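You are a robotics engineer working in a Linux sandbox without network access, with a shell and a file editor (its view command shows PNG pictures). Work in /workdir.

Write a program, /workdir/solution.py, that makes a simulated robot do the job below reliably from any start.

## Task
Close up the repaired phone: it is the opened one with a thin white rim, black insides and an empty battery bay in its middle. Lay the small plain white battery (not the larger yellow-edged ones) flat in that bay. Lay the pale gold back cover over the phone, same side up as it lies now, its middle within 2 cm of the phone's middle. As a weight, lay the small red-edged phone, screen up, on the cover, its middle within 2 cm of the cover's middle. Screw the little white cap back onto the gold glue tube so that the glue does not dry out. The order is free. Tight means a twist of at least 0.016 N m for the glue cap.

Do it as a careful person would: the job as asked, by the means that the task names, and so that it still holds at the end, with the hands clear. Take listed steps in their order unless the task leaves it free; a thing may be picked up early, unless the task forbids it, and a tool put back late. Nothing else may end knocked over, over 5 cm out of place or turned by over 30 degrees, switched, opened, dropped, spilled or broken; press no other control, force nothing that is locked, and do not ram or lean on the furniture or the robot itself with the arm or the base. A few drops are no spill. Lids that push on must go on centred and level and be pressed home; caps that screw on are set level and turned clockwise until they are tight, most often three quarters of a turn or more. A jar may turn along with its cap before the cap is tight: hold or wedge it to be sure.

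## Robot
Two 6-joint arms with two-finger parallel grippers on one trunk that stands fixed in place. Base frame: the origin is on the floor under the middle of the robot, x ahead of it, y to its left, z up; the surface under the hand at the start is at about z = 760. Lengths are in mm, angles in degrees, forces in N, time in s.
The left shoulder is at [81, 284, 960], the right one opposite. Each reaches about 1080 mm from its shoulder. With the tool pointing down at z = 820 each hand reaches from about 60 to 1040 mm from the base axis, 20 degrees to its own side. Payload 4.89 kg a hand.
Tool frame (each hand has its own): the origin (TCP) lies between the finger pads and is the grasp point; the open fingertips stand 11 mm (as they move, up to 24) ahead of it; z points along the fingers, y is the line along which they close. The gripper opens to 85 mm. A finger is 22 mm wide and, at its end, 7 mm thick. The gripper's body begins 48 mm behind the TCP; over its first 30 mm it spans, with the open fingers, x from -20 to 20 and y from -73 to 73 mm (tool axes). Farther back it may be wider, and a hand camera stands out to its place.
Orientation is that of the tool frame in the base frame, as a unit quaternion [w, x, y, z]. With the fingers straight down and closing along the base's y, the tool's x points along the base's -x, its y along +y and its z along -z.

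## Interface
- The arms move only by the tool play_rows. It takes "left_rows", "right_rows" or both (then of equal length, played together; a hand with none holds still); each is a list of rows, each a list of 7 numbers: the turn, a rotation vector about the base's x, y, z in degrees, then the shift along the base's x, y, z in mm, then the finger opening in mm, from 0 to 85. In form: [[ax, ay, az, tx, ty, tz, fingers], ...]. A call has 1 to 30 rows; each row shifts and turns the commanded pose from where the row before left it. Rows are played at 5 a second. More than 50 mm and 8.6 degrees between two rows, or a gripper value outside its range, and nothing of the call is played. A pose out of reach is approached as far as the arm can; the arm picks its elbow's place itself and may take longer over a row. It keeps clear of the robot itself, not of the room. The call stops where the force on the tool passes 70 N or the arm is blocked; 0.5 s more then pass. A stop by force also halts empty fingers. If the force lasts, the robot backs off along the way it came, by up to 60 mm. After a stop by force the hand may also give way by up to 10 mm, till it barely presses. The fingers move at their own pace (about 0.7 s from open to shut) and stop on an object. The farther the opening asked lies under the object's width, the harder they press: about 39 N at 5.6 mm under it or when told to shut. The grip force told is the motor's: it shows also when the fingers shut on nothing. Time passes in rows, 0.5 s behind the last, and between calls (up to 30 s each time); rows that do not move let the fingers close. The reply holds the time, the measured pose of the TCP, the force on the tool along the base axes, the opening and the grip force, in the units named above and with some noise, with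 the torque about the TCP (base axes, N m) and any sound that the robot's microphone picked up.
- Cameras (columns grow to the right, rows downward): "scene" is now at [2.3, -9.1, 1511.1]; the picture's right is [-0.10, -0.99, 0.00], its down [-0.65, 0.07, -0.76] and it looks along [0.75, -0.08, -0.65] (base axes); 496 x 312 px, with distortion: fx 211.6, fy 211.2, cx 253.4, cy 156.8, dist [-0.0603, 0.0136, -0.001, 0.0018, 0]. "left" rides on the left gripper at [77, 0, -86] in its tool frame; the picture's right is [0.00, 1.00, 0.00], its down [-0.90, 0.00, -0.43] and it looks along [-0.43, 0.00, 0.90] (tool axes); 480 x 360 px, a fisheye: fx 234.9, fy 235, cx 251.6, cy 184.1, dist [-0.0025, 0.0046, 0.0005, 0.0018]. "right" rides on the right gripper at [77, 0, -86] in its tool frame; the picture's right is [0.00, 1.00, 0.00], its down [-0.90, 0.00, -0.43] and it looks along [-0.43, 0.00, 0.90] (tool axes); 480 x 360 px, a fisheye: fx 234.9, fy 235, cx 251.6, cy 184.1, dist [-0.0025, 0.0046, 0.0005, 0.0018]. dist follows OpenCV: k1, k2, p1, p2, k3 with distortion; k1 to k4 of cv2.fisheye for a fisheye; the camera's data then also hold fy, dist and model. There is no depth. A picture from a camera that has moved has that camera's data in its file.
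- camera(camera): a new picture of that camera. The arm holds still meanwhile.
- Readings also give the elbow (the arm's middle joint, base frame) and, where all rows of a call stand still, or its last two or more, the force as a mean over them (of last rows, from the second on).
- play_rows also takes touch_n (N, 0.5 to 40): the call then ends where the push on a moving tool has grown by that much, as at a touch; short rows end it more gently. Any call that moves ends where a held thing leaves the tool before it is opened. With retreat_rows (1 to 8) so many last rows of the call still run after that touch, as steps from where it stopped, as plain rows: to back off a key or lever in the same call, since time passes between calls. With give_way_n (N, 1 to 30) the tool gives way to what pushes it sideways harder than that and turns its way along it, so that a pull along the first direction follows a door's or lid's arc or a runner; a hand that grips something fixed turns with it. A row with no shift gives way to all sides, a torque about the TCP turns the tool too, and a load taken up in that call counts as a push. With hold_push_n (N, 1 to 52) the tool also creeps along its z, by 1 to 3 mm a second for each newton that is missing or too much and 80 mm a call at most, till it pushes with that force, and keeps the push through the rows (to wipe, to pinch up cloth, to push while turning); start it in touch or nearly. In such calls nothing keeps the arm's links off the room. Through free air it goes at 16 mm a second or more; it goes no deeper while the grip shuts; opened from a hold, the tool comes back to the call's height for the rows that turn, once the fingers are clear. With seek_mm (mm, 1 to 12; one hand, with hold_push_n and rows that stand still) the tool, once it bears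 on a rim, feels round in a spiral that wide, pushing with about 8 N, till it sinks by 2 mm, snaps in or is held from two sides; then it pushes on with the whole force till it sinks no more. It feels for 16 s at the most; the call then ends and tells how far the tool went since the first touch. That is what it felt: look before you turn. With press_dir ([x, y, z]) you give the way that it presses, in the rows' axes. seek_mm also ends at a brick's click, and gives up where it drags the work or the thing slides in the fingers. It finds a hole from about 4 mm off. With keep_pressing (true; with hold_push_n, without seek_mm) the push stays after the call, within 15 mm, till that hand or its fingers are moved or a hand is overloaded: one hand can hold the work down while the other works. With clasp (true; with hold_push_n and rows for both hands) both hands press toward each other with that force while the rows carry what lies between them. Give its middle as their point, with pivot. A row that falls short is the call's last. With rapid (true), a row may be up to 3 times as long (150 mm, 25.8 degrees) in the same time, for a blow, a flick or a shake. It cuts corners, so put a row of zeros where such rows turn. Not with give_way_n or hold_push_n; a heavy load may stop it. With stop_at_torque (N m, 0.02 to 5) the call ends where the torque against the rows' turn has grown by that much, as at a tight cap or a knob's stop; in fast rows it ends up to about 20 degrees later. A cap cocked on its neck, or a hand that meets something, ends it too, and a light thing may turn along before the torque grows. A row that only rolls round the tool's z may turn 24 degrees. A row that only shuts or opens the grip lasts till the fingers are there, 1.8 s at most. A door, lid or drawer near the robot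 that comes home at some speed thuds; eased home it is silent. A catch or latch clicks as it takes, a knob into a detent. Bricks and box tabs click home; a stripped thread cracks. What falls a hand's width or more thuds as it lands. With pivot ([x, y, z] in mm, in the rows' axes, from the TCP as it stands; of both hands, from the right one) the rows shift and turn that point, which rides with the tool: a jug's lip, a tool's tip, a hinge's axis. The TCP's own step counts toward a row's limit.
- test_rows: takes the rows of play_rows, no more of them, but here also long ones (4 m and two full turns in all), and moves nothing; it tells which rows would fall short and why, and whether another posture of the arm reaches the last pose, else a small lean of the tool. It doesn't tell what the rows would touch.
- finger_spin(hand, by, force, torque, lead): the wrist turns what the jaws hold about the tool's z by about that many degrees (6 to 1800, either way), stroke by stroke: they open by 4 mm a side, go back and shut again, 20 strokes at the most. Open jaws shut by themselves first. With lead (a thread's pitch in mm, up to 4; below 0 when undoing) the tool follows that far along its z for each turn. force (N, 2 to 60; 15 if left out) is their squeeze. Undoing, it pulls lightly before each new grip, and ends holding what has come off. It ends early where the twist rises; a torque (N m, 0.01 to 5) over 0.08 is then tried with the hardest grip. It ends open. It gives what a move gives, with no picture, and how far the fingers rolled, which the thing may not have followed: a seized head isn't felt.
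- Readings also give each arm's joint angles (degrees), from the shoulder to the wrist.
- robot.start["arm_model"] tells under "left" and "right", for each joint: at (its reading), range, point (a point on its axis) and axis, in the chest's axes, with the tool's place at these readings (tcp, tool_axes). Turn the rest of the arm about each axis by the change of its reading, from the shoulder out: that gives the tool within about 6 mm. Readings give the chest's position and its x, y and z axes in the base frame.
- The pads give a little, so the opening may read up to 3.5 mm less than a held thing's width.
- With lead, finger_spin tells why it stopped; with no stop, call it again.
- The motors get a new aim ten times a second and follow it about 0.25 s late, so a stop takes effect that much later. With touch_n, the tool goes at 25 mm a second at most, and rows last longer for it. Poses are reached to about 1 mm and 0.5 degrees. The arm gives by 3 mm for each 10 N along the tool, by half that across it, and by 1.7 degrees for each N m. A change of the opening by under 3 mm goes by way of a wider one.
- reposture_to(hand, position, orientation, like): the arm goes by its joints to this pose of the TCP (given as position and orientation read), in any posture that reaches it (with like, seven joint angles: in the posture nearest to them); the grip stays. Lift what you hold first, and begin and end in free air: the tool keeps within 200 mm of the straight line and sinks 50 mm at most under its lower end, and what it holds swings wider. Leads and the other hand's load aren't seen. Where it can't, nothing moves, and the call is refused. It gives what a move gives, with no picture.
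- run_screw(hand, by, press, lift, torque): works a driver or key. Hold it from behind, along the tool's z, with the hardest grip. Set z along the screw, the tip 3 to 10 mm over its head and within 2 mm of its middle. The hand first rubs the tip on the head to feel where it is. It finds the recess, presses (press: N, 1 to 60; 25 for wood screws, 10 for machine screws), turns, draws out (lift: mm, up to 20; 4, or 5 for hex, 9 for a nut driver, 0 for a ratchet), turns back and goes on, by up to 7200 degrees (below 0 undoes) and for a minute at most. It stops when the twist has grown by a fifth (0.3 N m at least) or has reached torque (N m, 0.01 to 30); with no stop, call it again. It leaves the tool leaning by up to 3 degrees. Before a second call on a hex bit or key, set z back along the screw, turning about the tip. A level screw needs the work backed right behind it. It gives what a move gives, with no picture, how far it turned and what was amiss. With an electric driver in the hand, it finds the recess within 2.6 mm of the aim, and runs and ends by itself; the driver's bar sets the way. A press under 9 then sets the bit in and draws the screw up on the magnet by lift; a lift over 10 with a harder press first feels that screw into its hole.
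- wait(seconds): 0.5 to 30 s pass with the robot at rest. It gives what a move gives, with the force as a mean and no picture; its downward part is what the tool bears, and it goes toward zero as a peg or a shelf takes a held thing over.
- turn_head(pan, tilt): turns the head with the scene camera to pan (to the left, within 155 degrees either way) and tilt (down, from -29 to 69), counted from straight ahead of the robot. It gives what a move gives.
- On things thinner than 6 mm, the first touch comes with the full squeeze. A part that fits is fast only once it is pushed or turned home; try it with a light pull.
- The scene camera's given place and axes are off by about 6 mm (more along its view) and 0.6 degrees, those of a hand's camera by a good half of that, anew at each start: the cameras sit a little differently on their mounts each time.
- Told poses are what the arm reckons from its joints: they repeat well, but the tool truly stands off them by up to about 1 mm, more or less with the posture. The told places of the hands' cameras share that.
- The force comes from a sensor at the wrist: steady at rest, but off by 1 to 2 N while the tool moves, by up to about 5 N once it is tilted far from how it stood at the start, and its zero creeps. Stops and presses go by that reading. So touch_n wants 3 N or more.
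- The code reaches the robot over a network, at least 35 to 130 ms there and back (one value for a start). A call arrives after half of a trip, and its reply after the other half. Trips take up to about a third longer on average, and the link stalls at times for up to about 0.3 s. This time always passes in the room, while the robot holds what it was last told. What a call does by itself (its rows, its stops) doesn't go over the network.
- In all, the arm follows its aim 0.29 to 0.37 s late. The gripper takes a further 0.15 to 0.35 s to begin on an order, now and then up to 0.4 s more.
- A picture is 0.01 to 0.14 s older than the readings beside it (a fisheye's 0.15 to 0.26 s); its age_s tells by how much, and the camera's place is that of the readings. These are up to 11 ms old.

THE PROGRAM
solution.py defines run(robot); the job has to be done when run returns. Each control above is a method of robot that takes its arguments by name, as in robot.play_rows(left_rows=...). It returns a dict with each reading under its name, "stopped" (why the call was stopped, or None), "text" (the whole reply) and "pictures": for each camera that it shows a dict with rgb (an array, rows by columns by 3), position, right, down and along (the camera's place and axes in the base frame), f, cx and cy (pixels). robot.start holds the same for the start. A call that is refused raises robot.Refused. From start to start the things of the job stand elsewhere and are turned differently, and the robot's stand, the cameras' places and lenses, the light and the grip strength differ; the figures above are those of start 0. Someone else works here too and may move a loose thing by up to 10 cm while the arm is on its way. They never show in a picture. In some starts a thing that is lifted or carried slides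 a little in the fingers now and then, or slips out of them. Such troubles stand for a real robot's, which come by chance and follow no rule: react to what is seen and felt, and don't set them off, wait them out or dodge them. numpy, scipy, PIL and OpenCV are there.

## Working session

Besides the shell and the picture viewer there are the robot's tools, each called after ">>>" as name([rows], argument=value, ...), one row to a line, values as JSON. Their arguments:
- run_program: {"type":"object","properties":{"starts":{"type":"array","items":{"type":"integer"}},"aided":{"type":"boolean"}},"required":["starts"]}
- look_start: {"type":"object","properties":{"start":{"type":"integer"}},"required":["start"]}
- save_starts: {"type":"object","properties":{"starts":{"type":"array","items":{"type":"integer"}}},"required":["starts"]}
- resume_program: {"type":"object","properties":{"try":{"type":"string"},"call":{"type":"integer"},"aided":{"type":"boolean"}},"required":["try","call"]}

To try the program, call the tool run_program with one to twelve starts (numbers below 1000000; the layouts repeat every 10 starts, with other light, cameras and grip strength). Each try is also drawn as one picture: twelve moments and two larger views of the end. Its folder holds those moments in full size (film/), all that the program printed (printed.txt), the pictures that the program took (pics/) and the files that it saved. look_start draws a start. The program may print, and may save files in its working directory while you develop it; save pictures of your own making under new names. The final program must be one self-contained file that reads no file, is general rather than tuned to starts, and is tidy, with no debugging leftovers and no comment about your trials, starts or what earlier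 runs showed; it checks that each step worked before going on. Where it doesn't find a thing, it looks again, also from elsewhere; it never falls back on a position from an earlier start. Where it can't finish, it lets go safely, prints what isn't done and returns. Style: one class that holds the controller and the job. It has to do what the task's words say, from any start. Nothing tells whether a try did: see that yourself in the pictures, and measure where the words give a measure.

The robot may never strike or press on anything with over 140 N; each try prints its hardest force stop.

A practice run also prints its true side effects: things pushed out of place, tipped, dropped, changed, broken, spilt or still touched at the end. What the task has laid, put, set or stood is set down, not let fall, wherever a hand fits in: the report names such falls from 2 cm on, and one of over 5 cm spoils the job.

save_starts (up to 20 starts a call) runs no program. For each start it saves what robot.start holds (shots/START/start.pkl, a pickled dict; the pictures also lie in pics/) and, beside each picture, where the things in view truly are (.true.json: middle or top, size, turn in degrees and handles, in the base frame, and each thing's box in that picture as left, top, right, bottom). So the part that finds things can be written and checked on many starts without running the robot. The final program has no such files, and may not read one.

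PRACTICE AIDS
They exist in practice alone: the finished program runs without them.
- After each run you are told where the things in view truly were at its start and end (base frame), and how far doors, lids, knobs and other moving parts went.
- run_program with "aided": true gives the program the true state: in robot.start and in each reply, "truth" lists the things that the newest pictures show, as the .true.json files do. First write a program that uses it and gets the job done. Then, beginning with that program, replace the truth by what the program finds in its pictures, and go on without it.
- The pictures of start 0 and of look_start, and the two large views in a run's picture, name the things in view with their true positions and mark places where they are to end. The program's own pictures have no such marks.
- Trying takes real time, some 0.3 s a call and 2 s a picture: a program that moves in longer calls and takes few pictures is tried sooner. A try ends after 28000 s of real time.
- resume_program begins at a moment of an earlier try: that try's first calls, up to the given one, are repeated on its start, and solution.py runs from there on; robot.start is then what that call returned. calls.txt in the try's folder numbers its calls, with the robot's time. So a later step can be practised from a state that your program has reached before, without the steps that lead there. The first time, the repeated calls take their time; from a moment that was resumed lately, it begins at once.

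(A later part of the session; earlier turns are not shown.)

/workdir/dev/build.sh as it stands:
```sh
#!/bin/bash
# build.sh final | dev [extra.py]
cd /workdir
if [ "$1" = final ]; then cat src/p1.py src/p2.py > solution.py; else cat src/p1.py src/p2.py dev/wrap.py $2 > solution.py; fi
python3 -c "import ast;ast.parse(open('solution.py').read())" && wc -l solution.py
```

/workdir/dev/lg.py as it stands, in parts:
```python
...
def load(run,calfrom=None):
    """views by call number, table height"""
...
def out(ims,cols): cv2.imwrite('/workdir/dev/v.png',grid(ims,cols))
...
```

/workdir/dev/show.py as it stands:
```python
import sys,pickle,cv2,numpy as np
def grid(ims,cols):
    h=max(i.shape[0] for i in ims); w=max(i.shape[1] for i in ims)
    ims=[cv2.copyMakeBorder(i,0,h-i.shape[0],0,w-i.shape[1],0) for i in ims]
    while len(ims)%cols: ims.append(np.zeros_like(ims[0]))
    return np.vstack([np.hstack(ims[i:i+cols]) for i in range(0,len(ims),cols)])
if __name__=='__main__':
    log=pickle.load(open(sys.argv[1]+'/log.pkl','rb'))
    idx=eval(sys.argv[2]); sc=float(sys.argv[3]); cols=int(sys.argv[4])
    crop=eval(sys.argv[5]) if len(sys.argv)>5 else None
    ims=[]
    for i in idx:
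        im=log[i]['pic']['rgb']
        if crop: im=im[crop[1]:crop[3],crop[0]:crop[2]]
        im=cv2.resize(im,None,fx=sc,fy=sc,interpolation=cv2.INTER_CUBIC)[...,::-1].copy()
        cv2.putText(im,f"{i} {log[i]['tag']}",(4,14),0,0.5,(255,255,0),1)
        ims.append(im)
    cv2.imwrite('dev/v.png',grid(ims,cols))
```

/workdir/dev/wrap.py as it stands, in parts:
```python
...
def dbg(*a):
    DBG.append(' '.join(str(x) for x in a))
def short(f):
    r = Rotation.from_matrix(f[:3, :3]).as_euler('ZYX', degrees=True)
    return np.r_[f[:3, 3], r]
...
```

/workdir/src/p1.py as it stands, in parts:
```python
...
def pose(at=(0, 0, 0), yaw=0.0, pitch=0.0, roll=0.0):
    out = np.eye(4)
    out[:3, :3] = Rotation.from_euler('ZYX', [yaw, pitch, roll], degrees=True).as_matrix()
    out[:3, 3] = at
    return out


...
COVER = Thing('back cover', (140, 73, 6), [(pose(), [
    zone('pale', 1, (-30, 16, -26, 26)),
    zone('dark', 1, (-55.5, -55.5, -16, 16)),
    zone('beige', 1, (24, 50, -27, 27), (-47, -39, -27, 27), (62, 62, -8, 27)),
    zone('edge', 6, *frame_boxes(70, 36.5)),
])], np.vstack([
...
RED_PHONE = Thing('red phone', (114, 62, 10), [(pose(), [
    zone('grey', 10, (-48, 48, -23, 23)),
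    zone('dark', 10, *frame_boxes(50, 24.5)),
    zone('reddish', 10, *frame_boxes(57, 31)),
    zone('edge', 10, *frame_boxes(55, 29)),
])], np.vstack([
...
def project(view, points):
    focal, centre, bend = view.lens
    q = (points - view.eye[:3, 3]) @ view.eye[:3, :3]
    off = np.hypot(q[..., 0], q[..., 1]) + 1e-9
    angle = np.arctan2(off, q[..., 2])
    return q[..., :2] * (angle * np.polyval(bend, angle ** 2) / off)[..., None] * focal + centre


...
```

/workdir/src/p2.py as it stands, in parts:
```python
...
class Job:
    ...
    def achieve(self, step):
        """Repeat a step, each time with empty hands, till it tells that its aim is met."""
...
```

```bash
cd /workdir; cat dev/wrap.py; for s in 98 91; do echo == $s; cut -c1-150 runs/031_start$s/dbg.txt | grep -n -i -E "slip|stack_up|seated|find " | head -40; done
```

```text
# ======== DEV WRAPPER
import pickle, time, traceback
np.set_printoptions(precision=1, suppress=True, linewidth=200)
DBG = []
def dbg(*a):
    DBG.append(' '.join(str(x) for x in a))
def short(f):
    r = Rotation.from_matrix(f[:3, :3]).as_euler('ZYX', degrees=True)
    return np.r_[f[:3, 3], r]
class Proxy:
    def __init__(s, robot):
        s.r = robot; s.start = robot.start; s.Refused = robot.Refused; s.log = [('start', {}, robot.start)]
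    def __getattr__(s, name):
        f = getattr(s.r, name)
        def g(**kw):
            try: rep = f(**kw)
            except s.Refused as e:
                s.log.append((name, kw, str(e))); raise
            s.log.append((name, kw, rep))
            if 'leant' in rep.get('text', '') or 'struck' in rep.get('text', ''): dbg('  LEANT', [l for l in rep['text'].split('\n') if 'leant' in l or 'struck' in l])
            if rep.get('stopped') and 'as much as was asked' not in rep['stopped']: dbg(f'  [{len(s.log)-1}] t={rep.get("t")} {name}: {rep["stopped"][:90]}', rep.get('fingers rolled', ''))
            return rep
        return g
def trace(name, show):
    f = globals()[name]
    def g(*a, **k):
        out = f(*a, **k); dbg(show(out, *a, **k)); return out
    globals()[name] = g
def tracem(name, show):
    f = getattr(Job, name)
    def g(self, *a, **k):
        try: out = f(self, *a, **k)
        except Trouble as t:
            dbg(f'[{len(self.robot.log)-1}] {name} TROUBLE {t}'); raise
        dbg(f'[{len(self.robot.log)-1}]', show(self, out, *a, **k)); return out
    setattr(Job, name, g)
trace('recognise', lambda o, v, th, *a: f'  recognise {th.name} {o[0]:.2f} {short(o[1])}')
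trace('calibrate', lambda o, *a: f'  calibrate {short(o[0])} {o[1]:.1f} {o[2]}')
_fit = fit
def fit(views, thing, guess, slack, covers=(), reach=6.0):
    out = _fit(views, thing, guess, slack, covers, reach)
    import sys
    who = sys._getframe(1).f_code.co_name
    if who not in ('loose', 'flat', 'is_capped', 'recognise', 'candidates', '<genexpr>', '<listcomp>', 'fit_about'): dbg(f'  fit in {who} {thing.name} met {out[1]:.2f} d={short(relative(guess, out[0]))}')
    return out
trace('fit_about', lambda o, v, th, g, *a: f'  about {th.name} met {o[1]:.2f} d={short(relative(g, o[0]))}')
tracem('find_borders', lambda s, o: f'borders {short(s.mat_edge)[:4]} {short(s.curtain)[:4]} {short(s.table_edge)[:4]}')
tracem('pick', lambda s, o, h, th, f, g: f'picked {th.name} {h} {short(g.tool)} open {s.readings[h+"_opening"]} F {s.readings[h+"_gripper_force"]} tool {short(s.tool(h))}')
tracem('lower', lambda s, o, h, d, *a: f'lower {d:.1f} {o} z={s.tool(h)[2,3]:.1f} tips={s.tool(h)[2,3]-fingertip(s.readings[h+"_opening"]):.1f} F={s.readings[h+"_force"]}')
tracem('set_down', lambda s, o, h, g: f'set down goal {short(g)}')
tracem('survey', lambda s, o: 'survey ' + ' '.join(f'{k}{short(v)[:4]}' for k, v in s.places.items()))
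tracem('feel_table', lambda s, o, *a: f'table felt {o:.1f}')
tracem('find_neck', lambda s, o, *a: f'neck {o[:3,3]}')
def run(robot):
    p = Proxy(robot); t = time.process_time()
    job = Job(p)
    try:
        if 'SETUP' in globals(): SETUP(job)
        else: job.run()
    except Exception:
        print(traceback.format_exc()[-900:])
    print(f'calls {len(p.log)} t {job.readings["t"]} cpu {time.process_time()-t:.0f}')
    open('dbg.txt', 'w').write('\n'.join(DBG) + '\n')
    if not globals().get('REPLAY'): pickle.dump(p.log, open('log.pkl', 'wb'))
tracem('feel_down', lambda s, o, h, th, f, g: f'rise {o[1]:.1f} least {s.least_rise(th, f @ g.tool, g):.1f} opening {g.opening}')
tracem('push_battery', lambda s, o, *a: f'pushed {np.array(a)}')
_survey = Job.survey
def survey(s):
    _survey(s); pickle.dump({k: (m, s.table, 0) for k, m in s.mount.items()}, open('cal.pkl', 'wb')); return True
Job.survey = survey
== 98
== 91
```

```bash
cd /workdir; cat dev/faults.py; sed -n 330,620p src/p1.py
```

```text
def SETUP(job):
    rng = np.random.default_rng(int(np.asarray(job.robot.start['pictures']['scene']['rgb'], np.int64).sum()))
    left = {BATTERY.name: 2, COVER.name: 1, RED_PHONE.name: 1}
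    set_down, screw_on = job.set_down, job.screw_on
    def bad_set_down(hand, goal):
        name = job.held[hand].thing.name
        if left.get(name) and goal[2, 3] > job.table + 10:
            left[name] -= 1
            a = rng.uniform(0, 2 * np.pi)
            r, yaw = {BATTERY.name: (rng.uniform(3, 24), rng.choice([0, 1]) * rng.uniform(-22, 22)), COVER.name: (rng.uniform(12, 22), rng.uniform(-20, 20)), RED_PHONE.name: (rng.uniform(12, 22), rng.uniform(-15, 15))}[name]
            off = pose((r * np.cos(a), r * np.sin(a), 2), yaw)
            print('FAULT', name, short(off)[:4]); dbg('FAULT', name, short(off)[:4])
            goal = goal @ off
        set_down(hand, goal)
    turned = []
    def bad_screw_on(hand, holder, on_back):
        if not turned:
            on_back = True
        screw_on(hand, holder, on_back)
        turned.append(1)
    job.set_down, job.screw_on = bad_set_down, bad_screw_on
    job.run()
    return q[..., :2] * (angle * np.polyval(bend, angle ** 2) / off)[..., None] * focal + centre


def on_level(view, pixels, z):
    """Where the rays through these pixels meet the height z."""
    focal, centre, bend = view.lens
    flat = (pixels - centre) / focal
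    angle = bent = np.linalg.norm(flat, axis=-1, keepdims=True)
    for _ in range(5):
        angle = bent / np.polyval(bend, angle ** 2)
    rays = np.concatenate([unit(flat) * np.sin(angle), np.cos(angle)], axis=-1) @ view.eye[:3, :3].T
    return view.eye[:3, 3] + rays * ((z - view.eye[2, 3]) / rays[..., 2:])


def sample(image, pixels):
    grid = np.asarray(pixels, np.float32)
    grid = grid if grid.ndim == 3 else grid[None]
    out = cv2.remap(image, grid[..., 0], grid[..., 1], cv2.INTER_LINEAR, borderMode=cv2.BORDER_REPLICATE)
    return out if np.ndim(pixels) == 3 else out[0]


def in_sight(view, points, covers=()):
    """Which points are in the picture and hidden neither by the hand nor by (thing, pose) covers."""
    pixels = project(view, points)
    rows, columns = view.rgb.shape[:2]
    seen = ((pixels > 3) & (pixels < (columns - 4, rows - 4))).all(axis=-1)
    seen &= np.linalg.norm(pixels - view.lens[1], axis=-1) < 0.99 * view.lens[0][0]

    def crossings(frame, axis, value):
        back = np.linalg.inv(frame)
        eye, local = apply(back, view.eye[:3, 3]), apply(back, points)
        share = (value - eye[axis]) / (local[..., axis] - eye[axis] + 1e-9)
        return eye + share[..., None] * (local - eye), (share > 0) & (share < 1)

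    for x in (11.0, -11.0):
        hit, before = crossings(view.tool, 0, x)
        finger = (hit[..., 2] < fingertip(view.opening) + 1) & (np.abs(hit[..., 1]) > view.opening / 2 + 0.5)
        seen &= ~(before & (finger | (hit[..., 2] < -48)))
    for thing, frame in covers:
        for z in (0.0, thing.size[2]):
            hit, before = crossings(frame, 2, z)
            seen &= ~(before & (np.abs(hit[..., :2]) < np.array(thing.size[:2]) / 2 + 2).all(axis=-1))
    return seen


def plan_grid(centre, z, reach, step):
    """A square of points at height z; rows run along the base's x and columns along its y."""
    span = np.arange(-reach, reach + step / 2, step)
    x, y = np.meshgrid(centre[0] + span, centre[1] + span, indexing='ij')
    return np.dstack([x, y, np.full_like(x, z)])


def likeness(colour, name):
    """How well pixels of a colour map fit a colour class, from 0 to 1."""
    if name == 'vivid':
        return 1.0 - likeness(colour, 'grey')
    low, high = np.array(COLOURS[name], np.float32).T
    beyond = np.maximum(0, np.maximum(low - colour, colour - high)) / np.float32((25, 5, 4))
    return np.exp(-0.5 * np.sum(beyond ** 2, axis=-1))


def edge_map(rgb):
    """Edge strength from 0 to 1 in a plan of 2 mm to the pixel."""
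    slope = np.hypot(cv2.Sobel(rgb, -1, 1, 0), cv2.Sobel(rgb, -1, 0, 1)).max(axis=2) / 8
    return np.clip(cv2.dilate(slope, np.ones((2, 2))) / (0.12 * (rgb.max(axis=2) + 40)), 0, 1)


def search(view, thing, lie, level, centre, reach, count):
    """The poses on `level` at which the colour zones of one way of resting fit best, with their scores."""
    step, rest, maps, rows, found = 2.0, lie[0], [], [], []
    margin = int((np.hypot(*thing.size[:2]) / 2 + 25) / step)
    zones = [(name, apply(rest, points)) for name, points in lie[1]]
    for name, points in zones:
        grid = plan_grid(centre, level + points[:, 2].mean(), reach + margin * step, step)
        pixels = project(view, grid)
        fitness = (edge_map(sample(view.rgb, pixels)) if name == 'edge'
                   else likeness(sample(view.colour, pixels), name))
        maps.append(np.where(in_sight(view, grid), fitness, 0.3).astype(np.float32).ravel())
    seeds = np.zeros(grid.shape[:2], bool)
    stride = 1 if thing.size[1] < 30 else 2
    seeds[margin:-margin:stride, margin:-margin:stride] = True
    seeds = np.flatnonzero(seeds & in_sight(view, grid))
    for yaw in range(0, 360, 6):
        places, score = seeds, np.ones(len(seeds))
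        for (_, points), fitness in zip(zones, maps):
            cells = np.rint(apply(pose(yaw=yaw), points)[:, :2] / step).astype(int)
            share = fitness[places[:, None] + cells @ (len(grid), 1)].mean(axis=1)
            places, score = places[share > 0.15], (score * share)[share > 0.15]
        rows.append(np.column_stack([score ** (1 / len(zones)), grid.reshape(-1, 3)[places, :2],
                                     np.full(len(score), yaw)]))
    rows = np.vstack(rows)
    while len(found) < count and rows[:, 0].max(initial=0) > 0.35:
        best = rows[rows[:, 0].argmax()]
        offsets = np.column_stack([rows[:, :3] - best[:3], wrap(rows[:, 3] - best[3])])
        near = np.hypot(offsets[:, 1], offsets[:, 2]) <= max(15, thing.size[1] / 3)
        alike = near & (np.abs(offsets[:, 3]) <= 40)
        score, x, y, yaw = best + offsets[alike & (offsets[:, 0] > -0.02)].mean(axis=0)
        found.append((score, pose((x, y, level), yaw) @ rest))
        rows = rows[~(near if thing is CAP else alike)]
    return found


def lie_of(thing, frame):
    """The way of resting that is nearest to a pose: its pose on a surface and its colour zones."""
    return max(thing.lies, key=lambda lie: lie[0][2, :3] @ frame[2, :3])


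def zone_score(view, thing, frame, covers=()):
    """How well the colours at a pose are the thing's, from 0 to 1."""
    shares = []
    for name, points in lie_of(thing, frame)[1]:
        points = apply(frame, points)
        seen = in_sight(view, points, covers)
        if name != 'edge' and seen.mean() > 0.4:
            shares.append(likeness(sample(view.colour, project(view, points[seen])), name).mean())
    return float(np.prod(shares) ** (1 / len(shares))) if shares else 0.8


def find_edges(view, edges, frame, covers, reach):
    """Look across each visible model edge for the real one, up to `reach` mm away.

    Gives the model points, their normals and targets in the picture, and the edges' strengths.
    """
    points = apply(frame, edges[:, 0:3])
    tangent, outward, facing = (edges[:, i:i + 3] @ frame[:3, :3].T for i in (3, 6, 9))
    cosine = np.sum(unit(view.eye[:3, 3] - points) * facing, axis=1)
    keep = (cosine >= edges[:, 12]) & (cosine < edges[:, 13]) & (reach <= edges[:, 17])
    keep &= in_sight(view, points, covers)
    if not keep.any():
        return np.zeros((0, 3)), np.zeros((0, 2)), np.zeros((0, 2)), np.zeros(0)
    points, tangent, outward, change = points[keep], tangent[keep], outward[keep], edges[keep, 14:17]
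    pixels = project(view, points)
    along = unit(project(view, points + 0.1 * tangent) - pixels)
    normal = along[:, ::-1] * (1, -1)
    normal *= np.sign(np.sum(normal * (project(view, points + 0.1 * outward) - pixels), axis=1))[:, None]
    width = max(1.5, reach * view.lens[0][0] / np.linalg.norm(points - view.eye[:3, 3], axis=1).mean())
    steps = np.arange(-np.ceil(2 * width) - 3, np.ceil(2 * width) + 4) / 2
    across = pixels[:, None] + steps[None, :, None] * normal[:, None]
    profile = sum(sample(view.rgb, across + k * along[:, None]) for k in (-1, 0, 1)) / 3
    slope, steps = profile[:, 4:] - profile[:, :-4], steps[2:-2]
    slope /= profile.max(axis=(1, 2))[:, None, None] + 40
    response = np.where(change.any(axis=1)[:, None], np.einsum('nsc,nc->ns', slope, change),
                        np.linalg.norm(slope, axis=2))
    before, middle, after = response[:, :-2], response[:, 1:-1], response[:, 2:]
    peaks = np.where((middle >= before) & (middle > after), np.maximum(middle, 0), 0)
    i, k = np.arange(len(points)), (peaks * np.exp(-(steps[1:-1] / width) ** 2)).argmax(axis=1)
    bend = np.minimum(before[i, k] + after[i, k] - 2 * middle[i, k], -1e-6)
    offset = steps[1:-1][k] + np.clip(0.25 * (before[i, k] - after[i, k]) / bend, -0.25, 0.25)
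    return edges[keep, 0:3], normal, pixels + offset[:, None] * normal, peaks[i, k]


def fit(views, thing, guess, slack, covers=(), reach=6.0):
    """Fit a thing's edges to pictures. Gives its pose and the share of its edges that were met.

    `slack` tells how far the guess may be off: three shifts and three turns, in the thing's axes.
    """
    slack, six = np.asarray(slack, float), np.zeros(6)

    def misses(values):
        frame = guess @ nudge(values)
        return np.concatenate([np.sum((project(view, apply(frame, points)) - target) * normal, axis=1)
                               for view, (points, normal, target, _) in zip(views, matches)])

    for within in (reach, reach, 0.6 * reach, 0.4 * reach, 1.2, 1.0):
        matches = [find_edges(view, thing.edges, guess @ nudge(six), covers, within) for view in views]
        strength = np.concatenate([match[3] for match in matches])
        if len(strength) < 12:
            continue
        for _ in range(3):
            miss = misses(six)
            slopes = np.column_stack([(misses(six + 0.01 * axis) - miss) / 0.01 for axis in np.eye(6)])
            weight = np.clip(strength / 0.1, 0, 1) / (1 + (miss / (0.5 * within)) ** 2)
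            normal_matrix = slopes.T @ (weight[:, None] * slopes) + np.diag(4 / slack ** 2)
            six = six - np.linalg.solve(normal_matrix, slopes.T @ (weight * miss) + 4 * six / slack ** 2)
    met = (np.abs(misses(six)) < 0.9) & (strength > 0.03)
    return guess @ nudge(six), met.sum() / max(len(met), 24)


def fit_about(views, thing, guess, slack, spread, covers=()):
    """Like fit, but also from eight starts that lie `spread` away, for a thing that may have shifted."""
    results = [fit(views, thing, guess @ pose((x, y, 0)), slack, covers, 0.7 * spread)
               for x in (0, -spread, spread) for y in (0, -spread, spread)]
    return max(results, key=lambda result: result[1] - 0.01 * apart(result[0], guess))


FLAT = (8, 8, 0.5, 0.3, 0.3, 8)  # the slack for a thing that lies flat at a known height


def recognise(views, thing, guess, levels, support, covers):
    """How well a thing fits close pictures, from 0 to 1, and its best pose there, near a guess.

    It is sought at the given levels. Where it fits about as well lying flat at the height that
    `support` tells for a pose, that is taken.
    """
    def rated(frame, met):
        points = apply(frame, thing.edges[:, :3])
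        shown = np.mean([in_sight(view, points, covers).mean() for view in views])
        colours = np.mean([zone_score(view, thing, frame, covers) for view in views])
        return met * colours * min(1.0, shown / 0.6) * (points[:, 2].min() > min(levels) - 7), frame

    def loose(start):
        slack = (8, 8, 8, *thing.sway)
        return rated(*fit(views, thing, fit(views[:1], thing, start, slack, covers)[0], slack, covers))

    def flat(start):
        rest = lie_of(thing, start)[0]
        ground = start @ np.linalg.inv(rest)
        ground = pose((*ground[:2, 3], support(start)), heading(ground[:3, 0]))
        frame, met = fit(views, thing, ground @ rest, FLAT, covers, 3.0)
        return rated(levelled(frame @ np.linalg.inv(rest)) @ rest, met)

    starts = [start for lie, level in product(thing.lies, levels)
              for _, start in search(views[0], thing, lie, level, guess[:3, 3], 110, 3)]
    score, frame = max(map(loose, [guess] + starts), key=SCORE)
    flat_score, flat_frame = max(flat(frame), flat(guess), key=SCORE)
    return (flat_score, flat_frame) if flat_score > 0.85 * score else (score, frame)


def cloth_border(view, centre, bearing):
    """The red cloth's straight border at a bearing from a spot: a pose whose x points off it, or None."""
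    grid = apply(pose(centre, bearing), plan_grid((360, 0), 0, 300, 2.0))
    seen, colour = in_sight(view, grid), sample(view.colour, project(view, grid))
    red = seen & (likeness(colour, 'red') > 0.5)
    red &= colour[..., 0] > 0.65 * colour[red, 0].sum() / max(1, red.sum())  # not the curtain's dark hem
    red = cv2.morphologyEx(red.astype(np.uint8), cv2.MORPH_OPEN, np.ones((5, 5)))
    last, columns = len(red) - 1 - red[::-1].argmax(axis=0), np.arange(len(red))
    ends = grid[last, columns][red.any(axis=0) & seen[np.minimum(last + 8, len(red) - 1), columns]]

    def support(border):
        return np.sum(np.exp(-((ends - border[:3, 3]) @ border[:3, 0] / 4) ** 2))

    borders = [pose(end, bearing + turn) for end in ends[::5] for turn in range(-35, 36)]
    return max((border for border in borders if support(border) > 50), key=support, default=None)


def cloth_matches(views, centre, level, within):
    """Pixels that show the same spot of the patterned cloth: rows of view, view, pixel, pixel."""
    grid, half, rows = plan_grid(centre, level, 220, 1.0), 12, []
    plans = [np.ascontiguousarray(sample(view.colour, project(view, grid))[..., 1:]) for view in views]
    wide = half + within
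    free = [cv2.erode(in_sight(view, grid).astype(np.uint8), np.ones((2 * wide + 5,) * 2), borderValue=0)
            for view in views]
    for i, plan in enumerate(plans[:-1]):
        vivid = cv2.blur(np.abs(plan).sum(axis=2), (2 * half + 1,) * 2) > 70
        corners = cv2.goodFeaturesToTrack(plan[..., 0].copy(), 150, 0.02, 12, mask=free[i] & vivid, blockSize=11)
        for c, r in [] if corners is None else corners[:, 0].astype(int):
            patch = plan[r - half:r + half + 1, c - half:c + half + 1]
            for j in (j for j in range(i + 1, len(views)) if free[j][r, c]):
                window = plans[j][r - wide:r + wide + 1, c - wide:c + wide + 1]
                score = cv2.matchTemplate(window, patch, cv2.TM_CCOEFF_NORMED)
                a, b = np.unravel_index(score.argmax(), score.shape)
                if score[a, b] < 0.93 or min(a, b) == 0 or max(a, b) == 2 * within:
                    continue
                s = score[a - 1:a + 2, b - 1:b + 2].astype(float)
                mixed = (s[2, 2] + s[0, 0] - s[0, 2] - s[2, 0]) / 4
                bend = [[s[2, 1] + s[0, 1] - 2 * s[1, 1], mixed], [mixed, s[1, 2] + s[1, 0] - 2 * s[1, 1]]]
                fine = np.linalg.pinv(bend) @ [(s[2, 1] - s[0, 1]) / 2, (s[1, 2] - s[1, 0]) / 2]
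                moved = grid[r, c] + (a - within - fine[0], b - within - fine[1], 0)
                rows.append((i, j, *project(views[i], grid[r, c]), *project(views[j], moved)))
    return np.array(rows).reshape(-1, 6)


def calibrate(views, centre, level, slack):
    """How a hand camera truly sits on its mount, and the table's height, from views of the cloth.

    `slack` tells how far the camera's three shifts and three turns and the height may be off. Gives
    the correction to the camera's pose, the height, and how many matches agree with them.
    """
    def corrected(shares):
        return [view._replace(eye=view.eye @ nudge(shares * slack)) for view in views]

    def height(shares):
        return level + shares[6] * slack[6]

    def misses(shares):
        spots = np.zeros((2, len(rows), 3))
        for i, view in enumerate(corrected(shares)):
            for end in (0, 1):
                mine = rows[:, end] == i
                spots[end, mine] = on_level(view, rows[mine, 2 + 2 * end:4 + 2 * end], height(shares))
        return np.r_[(spots[0] - spots[1])[:, :2].ravel(), shares]

    seven = np.zeros(7)
    for within in (16, 4):
        rows = cloth_matches(corrected(seven), centre, height(seven), within)
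        seven = least_squares(misses, seven, loss='soft_l1').x
        seven = least_squares(misses, seven, loss='cauchy', f_scale=0.4).x
    agreed = int(np.sum(np.abs(misses(seven)[:-7]).reshape(-1, 2).max(axis=1, initial=0) < 0.6))
    return nudge(seven * slack), height(seven), agreed
```

```bash
cd /workdir; for s in 98 91; do echo == $s; cut -c1-150 runs/031_start$s/dbg.txt | grep -E "left the tool|picked|recognise (back|red)|set down" | head -24; done
```

```text
== 98
[61] picked battery left [  0.   -0.   19.5  -0.    0.  180. ] open 58.0 F 25.3 tool [ 515.5  349.7  780.2  124.1   -0.1 -179.7]
  [63] t=141.9 play_rows: stopped in row 19 (left hand): the held thing left the tool; the commanded pose is now the 
  recognise back cover 0.82 [ 527.8 -121.1  759.9   -0.     0.     0. ]
[83] picked back cover left [ -0.   0.  16. 180.   0. 180.] open 72.9 F 25.9 tool [ 528.1 -121.3  776.   179.9   -0.3 -179.9]
  [85] t=184.6 play_rows: stopped in row 9 (left hand): the held thing left the tool; the commanded pose is now the  
  recognise back cover 0.90 [666.5  25.8 760.7  -1.2   0.    0. ]
  recognise back cover 0.91 [666.4  26.  760.6  -1.2   0.    0. ]
[105] picked back cover left [ -0.   0.  16. 180.   0. 180.] open 72.9 F 25.9 tool [ 666.    26.   776.3  178.7   -0.3 -180. ]
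[114] set down goal [823.5 127.5 779.9   0.1   0.    0. ]
  recognise back cover 0.72 [823.7 127.1 780.2   0.1   0.    0. ]
  recognise red phone 0.94 [424.2  80.  760.5   0.1   0.    0. ]
[131] picked red phone left [ -4.    0.   20.2 180.    0.  180. ] open 62.1 F 28.2 tool [ 419.8   79.7  779.8 -179.7    0.2  179.8]
[138] set down goal [823.5 127.4 781.2   0.3   0.    0. ]
  recognise red phone 0.87 [823.5 127.5 781.    0.9   0.    0. ]
  recognise back cover 0.59 [823.7 127.1 779.9   0.2   0.    0. ]
[158] picked glue cap right [ -0.   0.  31. 180.   0. 180.] open 10.3 F 14.3 tool [ 669.2 -229.5  790.6  179.5   -0.1 -180. ]
[173] picked glue tube left [ 10.   -0.   24.3  -0.    0.  180. ] open 22.3 F 16.6 tool [674.6 -96.  784.8  44.8   0.3 179.9]
[204] set down goal [ 669.  -102.7  759.8   45.     0.     0. ]
  recognise red phone 0.91 [823.5 127.4 780.6   1.1   0.    0. ]
  recognise back cover 0.59 [824.6 125.3 779.1   0.1   0.7   5.4]
== 91
[61] picked battery left [  0.   -0.   19.5  -0.    0.  180. ] open 58.1 F 23.5 tool [ 602.1  332.9  779.5 -162.3    0.1  179.9]
  [63] t=140.8 play_rows: stopped in row 20 (left hand): the held thing left the tool; the commanded pose is now the 
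[85] picked battery left [  -0.    0.   18.   90.    0. -180.] open 64.0 F 23.4 tool [763.2 201.1 778.2 164.1  -0.  179.9]
[93] set down goal [855.  127.3 776.3   0.2   0.    0. ]
  recognise back cover 0.87 [493.1  68.5 760.8   0.    0.    0. ]
[107] picked back cover left [ -0.   0.  16. 180.   0. 180.] open 72.8 F 23.9 tool [493.2  68.4 776.  180.    0.3 179.7]
  [109] t=215.7 play_rows: stopped in row 14 (left hand): the held thing left the tool; the commanded pose is now the 
  recognise back cover 0.79 [867.1 197.  779.4   1.1   0.    0. ]
  recognise back cover 0.79 [867.1 197.  779.4   1.1   0.    0. ]
[122] picked back cover left [ -0.   0.  16. 180.   0. 180.] open 73.1 F 23.6 tool [ 866.7  197.   795.5 -178.5   -0.1  179.8]
[129] set down goal [873.9 127.9 780.2   0.4   0.    0. ]
  recognise back cover 0.66 [874.2 128.1 779.9   0.3   0.    0. ]
  recognise red phone 0.96 [586.4 -60.7 760.4   0.    0.    0. ]
[143] picked red phone left [ -4.    0.   20.2 180.    0.  180. ] open 61.9 F 23.0 tool [ 582.7  -60.7  780.4  179.8   -0.1 -180. ]
[152] set down goal [874.2 128.2 780.9   0.5   0.    0. ]
  recognise red phone 0.88 [874.5 127.4 780.9   0.8   0.    0. ]
  recognise back cover 0.59 [874.4 128.3 779.9   0.4   0.    0. ]
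[173] picked glue cap right [ -0.   0.  31. 180.   0. 180.] open 10.5 F 13.8 tool [ 720.3 -229.9  791.   180.    -0.1 -179.8]
[184] picked glue tube left [ 10.   -0.   24.3  -0.    0.  180. ] open 22.4 F 15.4 tool [725.4 -96.6 784.4  44.6  -0.2 179.7]
[214] set down goal [ 719.1 -102.6  760.3   44.9    0.     0. ]
  recognise red phone 0.87 [874.7 127.3 780.7   0.8   0.    0. ]
  recognise back cover 0.50 [875.2 127.9 780.4   0.6   0.    0. ]
```

```bash
cd /workdir; cut -c1-150 runs/031_start98/dbg.txt | sed -n '/picked battery/,/picked back cover/p' | head -30; cat dev/lg.py | head -60; sed -n 60,84p runs/031_start98/calls.txt | cut -c1-100
```

```text
[61] picked battery left [  0.   -0.   19.5  -0.    0.  180. ] open 58.0 F 25.3 tool [ 515.5  349.7  780.2  124.1   -0.1 -179.7]
  [63] t=141.9 play_rows: stopped in row 19 (left hand): the held thing left the tool; the commanded pose is now the 
  recognise battery 0.84 [804.7 124.  776.1   0.7   0.    0. ]
  recognise opened phone 0.88 [823.9 127.3 772.5   0.2   0.    0. ]
  recognise battery 0.84 [804.8 124.  776.3   0.7   0.    0. ]
  recognise back cover 0.82 [ 527.8 -121.1  759.9   -0.     0.     0. ]
[78] lower 21.7 True z=771.0 tips=760.3 F=[0.2, 0.1, 1.3]
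[78] rise 0.3 least -0.5 opening 85
  about back cover met 0.95 d=[ 0.7 -0.5  0.6  0.1  0.2 -0.1]
[83] picked back cover left [ -0.   0.  16. 180.   0. 180.] open 72.9 F 25.9 tool [ 528.1 -121.3  776.   179.9   -0.3 -179.9]
import sys,os,pickle; sys.path[:0]=['/workdir/dev','/workdir/src']
import numpy as np
exec(open('/workdir/src/p1.py').read()+open('/workdir/src/p2.py').read())
from show import grid
np.set_printoptions(precision=1,suppress=True,linewidth=200)
def short(f): return np.r_[f[:3,3],Rotation.from_matrix(f[:3,:3]).as_euler('ZYX',degrees=True)]
def toolof(rd,h):
    w,x,y,z=rd[h+'_orientation']; o=pose(rd[h+'_position']); o[:3,:3]=Rotation.from_quat((x,y,z,w)).as_matrix(); return o
class Lazy:
    def __init__(s): s.d={}; s.m={}
    def __contains__(s,i): return i in s.d
    def __iter__(s): return iter(s.d)
    def tool(s,i): return s.d[i][1]
    def raw(s,i): return make_view(*s.d[i][:3])
    def __getitem__(s,i):
        v=s.raw(i); return v._replace(eye=v.eye@s.m[s.d[i][3]])
def load(run,calfrom=None):
    """views by call number, table height"""
    log=pickle.load(open(f'/workdir/runs/{run}/log.pkl','rb')); rd={}; V=Lazy()
    for i,(name,kw,rep) in enumerate(log):
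        if isinstance(rep,str): continue
        if name=='camera':
            h=kw['camera']; V.d[i]=(rep['pictures'][h],toolof(rd,h),rd[h+'_opening'],h)
        else: rd.update(rep)
    c=f'/workdir/runs/{calfrom or run}/cal.pkl'
    if os.path.exists(c): C=pickle.load(open(c,'rb'))
    else:
        C={h:calibrate([V.raw(i) for i in [i for i in V if V.d[i][3]==h][:5]],(620,y),760.3,(20,20,20,2,2,2,0.3)) for h,y in (('right',-80),('left',220))}; pickle.dump(C,open(c,'wb'))
    V.m={h:C[h][0] for h in C}
    return V,np.mean([c[1] for c in C.values()]),log
def overlay(v,thing,frame,sc=4,covers=(),pad=12):
    pts,n,tg,st=find_edges(v,thing.edges,frame,covers,1.0); px=project(v,apply(frame,pts))
    lo=np.maximum(px.min(0)-pad,0).astype(int); hi=(px.max(0)+pad).astype(int)
    im=cv2.resize(v.rgb[lo[1]:hi[1],lo[0]:hi[0]],None,fx=sc,fy=sc,interpolation=cv2.INTER_CUBIC).clip(0,255).astype(np.uint8)[...,::-1].copy()
    for p,t,s in zip(px,tg,st):
        a=tuple(((p-lo+.5)*sc).astype(int)); b=tuple(((t-lo+.5)*sc).astype(int))
        cv2.circle(im,a,1,(0,255,0) if s>0.03 else (255,0,255),-1)
        if s>0.03: cv2.line(im,a,b,(255,255,0),1)
    return im
def pic(v,sc=1,label=''):
    im=cv2.resize(v.rgb,None,fx=sc,fy=sc,interpolation=cv2.INTER_CUBIC).clip(0,255).astype(np.uint8)[...,::-1].copy(); cv2.putText(im,str(label),(4,16),0,.6,(255,255,0),2); return im
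def out(ims,cols): cv2.imwrite('/workdir/dev/v.png',grid(ims,cols))
if __name__=='__main__':
    V,z,log=load(sys.argv[1]); idx=eval(sys.argv[2]); idx=[i for i in idx if i in V]
    out([pic(V[i],float(sys.argv[3]),i) for i in idx],int(sys.argv[4]))
60 133.9 s play_rows
61 135.9 s play_rows
62 137.3 s play_rows
63 141.9 s play_rows
64 144.0 s wait
65 145.2 s play_rows
66 147.2 s play_rows
67 147.3 s camera
68 148.7 s play_rows
69 148.8 s camera
70 155.6 s play_rows
71 159.0 s play_rows
72 159.1 s camera
73 160.5 s play_rows
74 160.6 s camera
75 164.1 s play_rows
76 168.3 s play_rows
77 169.9 s play_rows
78 174.7 s play_rows
79 175.8 s play_rows
80 177.2 s play_rows
81 178.8 s play_rows
82 179.0 s camera
83 180.9 s play_rows
84 182.3 s play_rows
```

```bash
cd /workdir; python3 dev/lg.py 031_start98 '[72,74]' 1.6 2
```

```text
(no output)
```

View /workdir/dev/v.png

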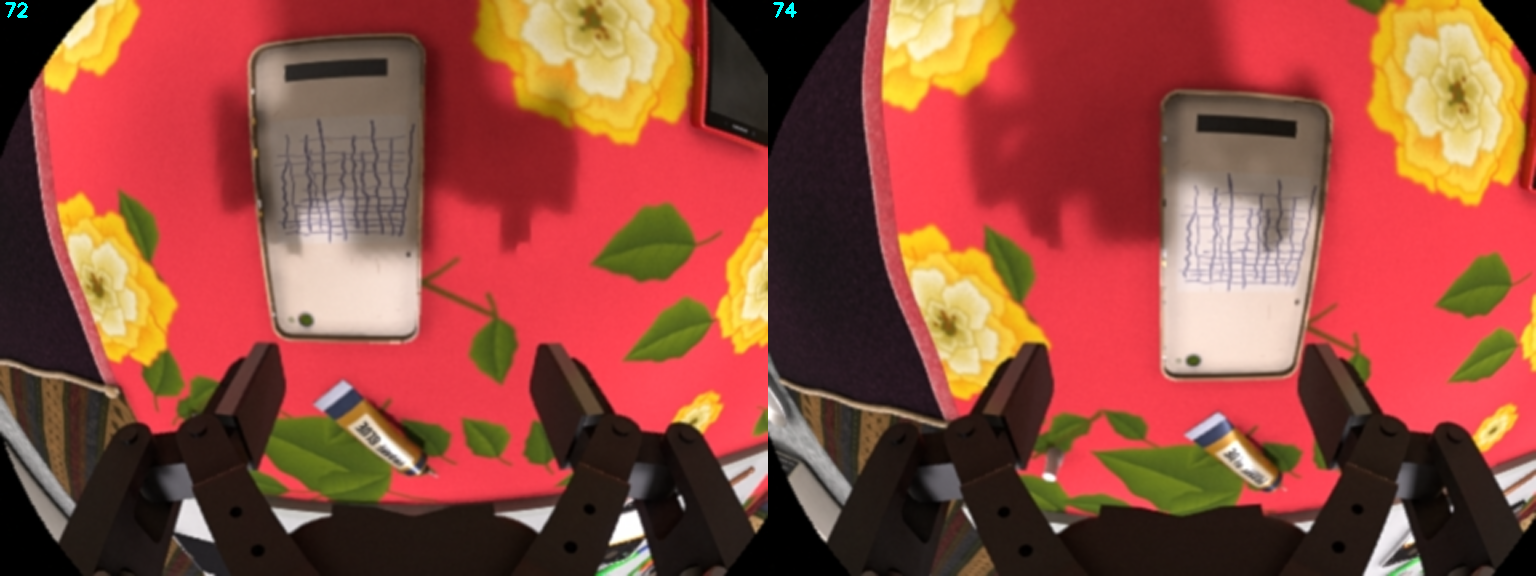

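```bash
cd /workdir; python3 - <<'E'
import sys; sys.path.insert(0,'dev')
from lg import *
V,z,log=load('031_start98')
ims=[]
for i in (67,69):
    v=V[i]; c=project(v,np.array([805,126,778.]))
    x,y=int(c[0]),int(c[1])
    crop=v.rgb[max(0,y-70):y+70,max(0,x-80):x+80]
    ims.append(cv2.resize(crop,None,fx=4.5,fy=4.5,interpolation=cv2.INTER_CUBIC).clip(0,255).astype(np.uint8)[...,::-1].copy())
out(ims,2)
print(log[63][2]['left_position'], log[63][2]['left_orientation'], len(log[63][1]['left_rows']))
E
```

```text
[804.9, 127.8, 822.4] [-0.004, 1.0, 0.001, 0.002] 19
```

View /workdir/dev/v.png

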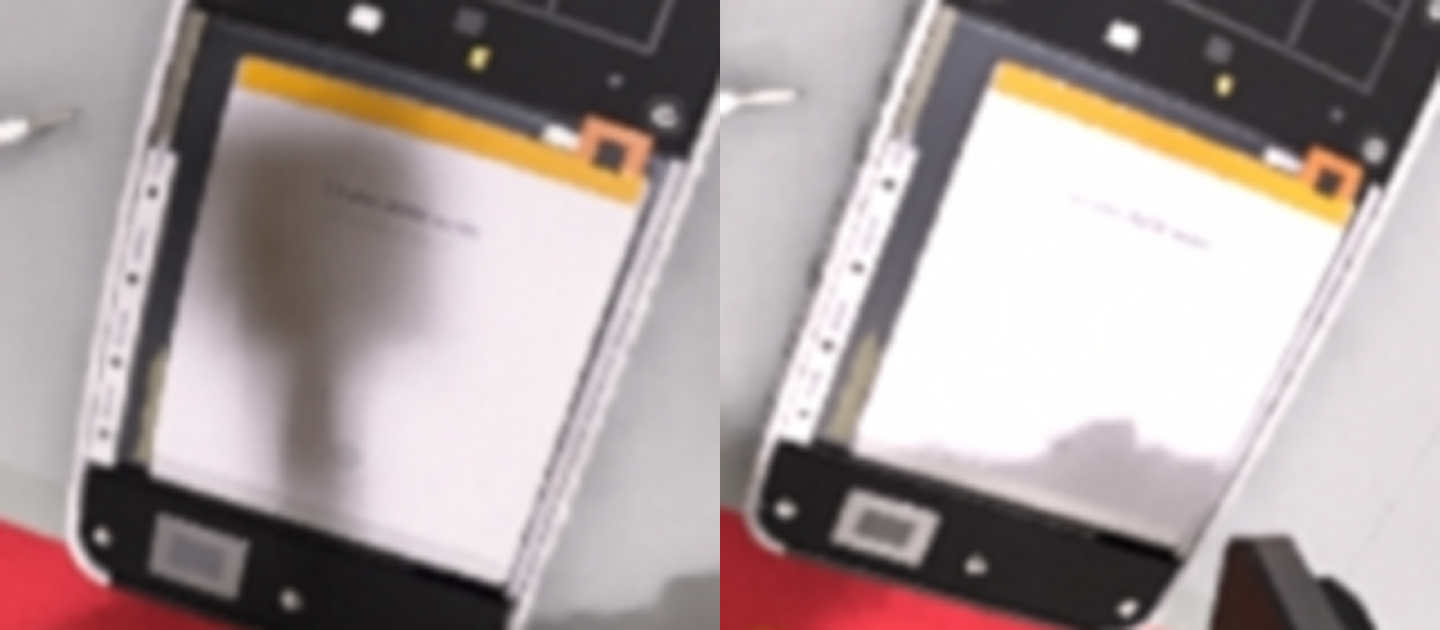

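```bash
cd /workdir; cat > dev/near.py <<'E'
def SETUP(job):
    rng = np.random.default_rng(int(np.asarray(job.robot.start['pictures']['scene']['rgb'], np.int64).sum()))
    left = {COVER.name: 1, RED_PHONE.name: 1}
    set_down = job.set_down
    def bad_set_down(hand, goal):
        thing = job.held[hand].thing
        if left.get(thing.name) and goal[2, 3] > job.table + 10:
            left[thing.name] -= 1
            off = pose((rng.uniform(-4, 4), rng.choice([-1, 1]) * rng.uniform(4.5, 8), 2), rng.uniform(-3, 3))
            print('FAULT', thing.name, short(off)[:4]); dbg('FAULT', thing.name, short(off)[:4])
            set_down(hand, goal @ off)
            job.fallen.append(thing)
            return
        set_down(hand, goal)
    job.set_down = bad_set_down
    job.achieve(job.survey); print(job.achieve(job.close_phone)); job.achieve(job.rest)
E
dev/build.sh dev dev/near.py
```

```text
1669 solution.py
```

>>> run_program(starts=[2,4,5,9])

```text
start 2: the program ran to its end; ended at 344 s after 167 calls; force stops 0; side effects: none; picture: runs/032_start2/film.png
truly, at the start (base frame, mm): spare battery middle [516.0, 179.0, 762.0], turned 9.0 degrees; battery bay top [905.0, 126.0, 776.0], turned -90.0 degrees; back cover middle [654.0, 228.0, 763.0], turned -90.0 degrees; opened phone middle [924.0, 127.0, 776.0], turned -90.0 degrees; phone middle [515.0, -4.0, 765.0], turned -90.0 degrees; glue tube middle [769.0, -103.0, 769.0], turned -45.0 degrees; glue cap middle [770.0, -230.0, 771.0], turned -90.0 degrees; screwdriver middle [899.0, 225.0, 775.0], turned -155.0 degrees; speaker module middle [861.0, 127.0, 778.0], turned -90.0 degrees; backless phone middle [1028.0, 300.0, 783.0], turned -87.0 degrees; long phone frame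 middle [1027.0, 299.0, 775.0], turned -85.0 degrees; board cover middle [968.0, 127.0, 778.0], turned -90.0 degrees; nylon spudger middle [1029.0, 256.0, 774.0], turned -87.0 degrees; opening strip middle [929.0, -31.0, 772.0], turned -85.0 degrees; screw dish middle [765.0, -575.0, 767.0], turned -90.0 degrees; pry stick middle [1039.0, 232.0, 773.0], turned -94.0 degrees
truly, at the end (base frame, mm): battery bay top [905.0, 126.0, 776.0], turned -90.0 degrees; back cover middle [923.0, 127.0, 783.0], turned -90.0 degrees; opened phone middle [924.0, 127.0, 776.0], turned -90.0 degrees; phone middle [922.0, 126.0, 786.0], turned -90.0 degrees; glue tube middle [769.0, -103.0, 769.0], turned -45.0 degrees; screw dish middle [765.0, -575.0, 767.0], turned -90.0 degrees
truly, parts that move: tweezer leg turns from 0 (shut) to 3 (open) degrees: -0 at the start, -0 to -0 on the way, -0 at the end; swivel cap turns from 0 (shut) to 360 (open) degrees: 0 at the start, 0 to 0 on the way, 0 at the end; wallet flap turns from 178 (shut) to 0 (open) degrees: 0 at the start, 0 to 0 on the way, 0 at the end; power key slides from 0 (shut) to 1 (open) mm: -0 at the start, -0 to -0 on the way, -0 at the end
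FAULT back cover [3.7 6.7 2.  1.1]
FAULT red phone [-1.1  6.5  2.  -1. ]
True
calls 168 t 344.1 cpu 41

start 4: the program ran to its end; ended at 318 s after 181 calls; force stops 0; side effects: none; picture: runs/032_start4/film.png
truly, at the start (base frame, mm): spare battery middle [614.0, 154.0, 762.0], turned 70.0 degrees; battery bay top [805.0, 126.0, 776.0], turned -90.0 degrees; back cover middle [427.0, 101.0, 763.0], turned -90.0 degrees; opened phone middle [824.0, 127.0, 776.0], turned -90.0 degrees; phone middle [615.0, 62.0, 765.0], turned -90.0 degrees; glue tube middle [669.0, -103.0, 769.0], turned -45.0 degrees; glue cap middle [670.0, -230.0, 771.0], turned -90.0 degrees; wallet flap middle [889.0, -305.0, 773.0], turned to 0.0 degrees (shut 178.0, open 0.0); bit wallet middle [895.0, -202.0, 778.0], turned -93.0 degrees; speaker module middle [761.0, 127.0, 778.0], turned -90.0 degrees; screwdriver middle [799.0, 225.0, 775.0], turned -155.0 degrees; opening strip middle [829.0, -31.0, 772.0], turned -85.0 degrees; tweezer leg middle [839.0, 17.0, 776.0], turned to -0.0 degrees (shut 0.0, open 3.0); tweezers middle [848.0, 18.0, 772.0], turned -106.0 degrees; screw dish middle [665.0, -575.0, 767.0], turned -90.0 degrees; pointed spudger middle [880.0, -3.0, 775.0], turned -81.0 degrees
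truly, at the end (base frame, mm): battery bay top [805.0, 126.0, 776.0], turned -90.0 degrees; back cover middle [824.0, 126.0, 783.0], turned -90.0 degrees; opened phone middle [824.0, 127.0, 776.0], turned -90.0 degrees; phone middle [823.0, 134.0, 789.0], turned -89.0 degrees; glue tube middle [669.0, -103.0, 769.0], turned -45.0 degrees; glue cap middle [670.0, -230.0, 771.0], turned -90.0 degrees; screw dish middle [665.0, -575.0, 767.0], turned -90.0 degrees; swivel cap middle [774.0, 279.0, 775.0], turned to 0.0 degrees (shut 0.0, open 360.0); screwdriver middle [799.0, 225.0, 775.0], turned -155.0 degrees; temperature dial middle [763.0, -678.0, 790.0], turned to 0.0 degrees (shut 0.0, open 120.0); speaker module middle [761.0, 127.0, 778.0], turned -90.0 degrees
truly, parts that move: wallet flap turns from 178 (shut) to 0 (open) degrees: 0 at the start, 0 to 0 on the way, 0 at the end; tweezer leg turns from 0 (shut) to 3 (open) degrees: -0 at the start, -0 to -0 on the way, -0 at the end; swivel cap turns from 0 (shut) to 360 (open) degrees: 0 at the start, 0 to 0 on the way, 0 at the end; temperature dial turns from 0 (shut) to 120 (open) degrees: 0 at the start, 0 to 0 on the way, 0 at the end
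FAULT back cover [-4.   5.   2.  -1.5]
The back cover slipped out of the fingers.
FAULT red phone [-0.4  7.2  2.   0.8]
The fingers cannot get down beside the red phone.
True
calls 182 t 317.8 cpu 43

start 5: the program ran to its end; ended at 305 s after 168 calls; force stops 0; side effects: none; picture: runs/032_start5/film.png
truly, at the start (base frame, mm): spare battery middle [469.0, 317.0, 762.0], turned -44.0 degrees; battery bay top [855.0, 226.0, 776.0], turned -90.0 degrees; back cover middle [639.0, 106.0, 763.0], turned -90.0 degrees; opened phone middle [874.0, 227.0, 776.0], turned -90.0 degrees; phone middle [512.0, -36.0, 765.0], turned -90.0 degrees; glue tube middle [719.0, -3.0, 769.0], turned -45.0 degrees; glue cap middle [720.0, -130.0, 771.0], turned -90.0 degrees; speaker module middle [811.0, 227.0, 778.0], turned -90.0 degrees; screwdriver middle [849.0, 325.0, 775.0], turned -155.0 degrees; screw dish middle [715.0, -475.0, 767.0], turned -90.0 degrees; board cover middle [918.0, 227.0, 778.0], turned -90.0 degrees
truly, at the end (base frame, mm): battery bay top [855.0, 225.0, 776.0], turned -90.0 degrees; back cover middle [874.0, 227.0, 783.0], turned -90.0 degrees; opened phone middle [874.0, 227.0, 776.0], turned -90.0 degrees; phone middle [874.0, 226.0, 786.0], turned -90.0 degrees; glue tube middle [719.0, -3.0, 769.0], turned -45.0 degrees; screw dish middle [715.0, -475.0, 767.0], turned -90.0 degrees; swivel cap middle [824.0, 379.0, 775.0], turned to 0.0 degrees (shut 0.0, open 360.0); temperature dial middle [813.0, -578.0, 790.0], turned to 0.0 degrees (shut 0.0, open 120.0); screwdriver middle [849.0, 325.0, 775.0], turned -155.0 degrees; speaker module middle [811.0, 227.0, 778.0], turned -90.0 degrees; glue cap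 middle [720.0, -130.0, 771.0], turned -90.0 degrees
truly, parts that move: temperature dial turns from 0 (shut) to 120 (open) degrees: 0 at the start, 0 to 0 on the way, 0 at the end; warming plate switch turns from -12 (shut) to 12 (open) degrees: -12 at the start, -12 to -12 on the way, -12 at the end; tweezer leg turns from 0 (shut) to 3 (open) degrees: -0 at the start, -0 to -0 on the way, -0 at the end; swivel cap turns from 0 (shut) to 360 (open) degrees: 0 at the start, 0 to 0 on the way, 0 at the end; wallet flap turns from 178 (shut) to 0 (open) degrees: 0 at the start, 0 to 0 on the way, 0 at the end
FAULT back cover [ 2.2 -4.9  2.   2.2]
FAULT red phone [ 1.2 -8.   2.  -0.4]
True
calls 169 t 305.2 cpu 42

start 9: the program ran to its end; ended at 368 s after 187 calls; force stops 0; side effects: none; picture: runs/032_start9/film.png
truly, at the start (base frame, mm): spare battery middle [776.0, 436.0, 762.0], turned -22.0 degrees; battery bay top [905.0, 226.0, 776.0], turned -90.0 degrees; back cover middle [538.0, 233.0, 763.0], turned -90.0 degrees; opened phone middle [924.0, 227.0, 776.0], turned -90.0 degrees; phone middle [635.0, -39.0, 765.0], turned -90.0 degrees; glue tube middle [769.0, -3.0, 769.0], turned -45.0 degrees; glue cap middle [770.0, -130.0, 771.0], turned -90.0 degrees; screwdriver middle [899.0, 325.0, 775.0], turned -155.0 degrees; speaker module middle [861.0, 227.0, 778.0], turned -90.0 degrees; screw dish middle [765.0, -475.0, 767.0], turned -90.0 degrees
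truly, at the end (base frame, mm): battery bay top [905.0, 226.0, 776.0], turned -90.0 degrees; back cover middle [926.0, 224.0, 783.0], turned -90.0 degrees; opened phone middle [924.0, 227.0, 776.0], turned -90.0 degrees; phone middle [928.0, 219.0, 789.0], turned -87.0 degrees; glue tube middle [782.0, -4.0, 769.0], turned -32.0 degrees; screw dish middle [765.0, -475.0, 767.0], turned -90.0 degrees; glue cap middle [770.0, -130.0, 771.0], turned -90.0 degrees; temperature dial middle [863.0, -578.0, 790.0], turned to 0.0 degrees (shut 0.0, open 120.0)
truly, parts that move: tweezer leg turns from 0 (shut) to 3 (open) degrees: -0 at the start, -0 to -0 on the way, -0 at the end; swivel cap turns from 0 (shut) to 360 (open) degrees: 0 at the start, 0 to 0 on the way, 0 at the end; wallet flap turns from 178 (shut) to 0 (open) degrees: 0 at the start, 0 to 0 on the way, 0 at the end; temperature dial turns from 0 (shut) to 120 (open) degrees: 0 at the start, 0 to 0 on the way, 0 at the end; power key slides from 0 (shut) to 1 (open) mm: -0 at the start, -0 to -0 on the way, -0 at the end
FAULT back cover [ 1.4 -4.9  2.   1.8]
The back cover slipped out of the fingers.
The red phone slipped out of the fingers.
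FAULT red phone [ 2.7 -4.7  2.   2.4]
The fingers cannot get down beside the red phone.
True
calls 188 t 367.7 cpu 44
```

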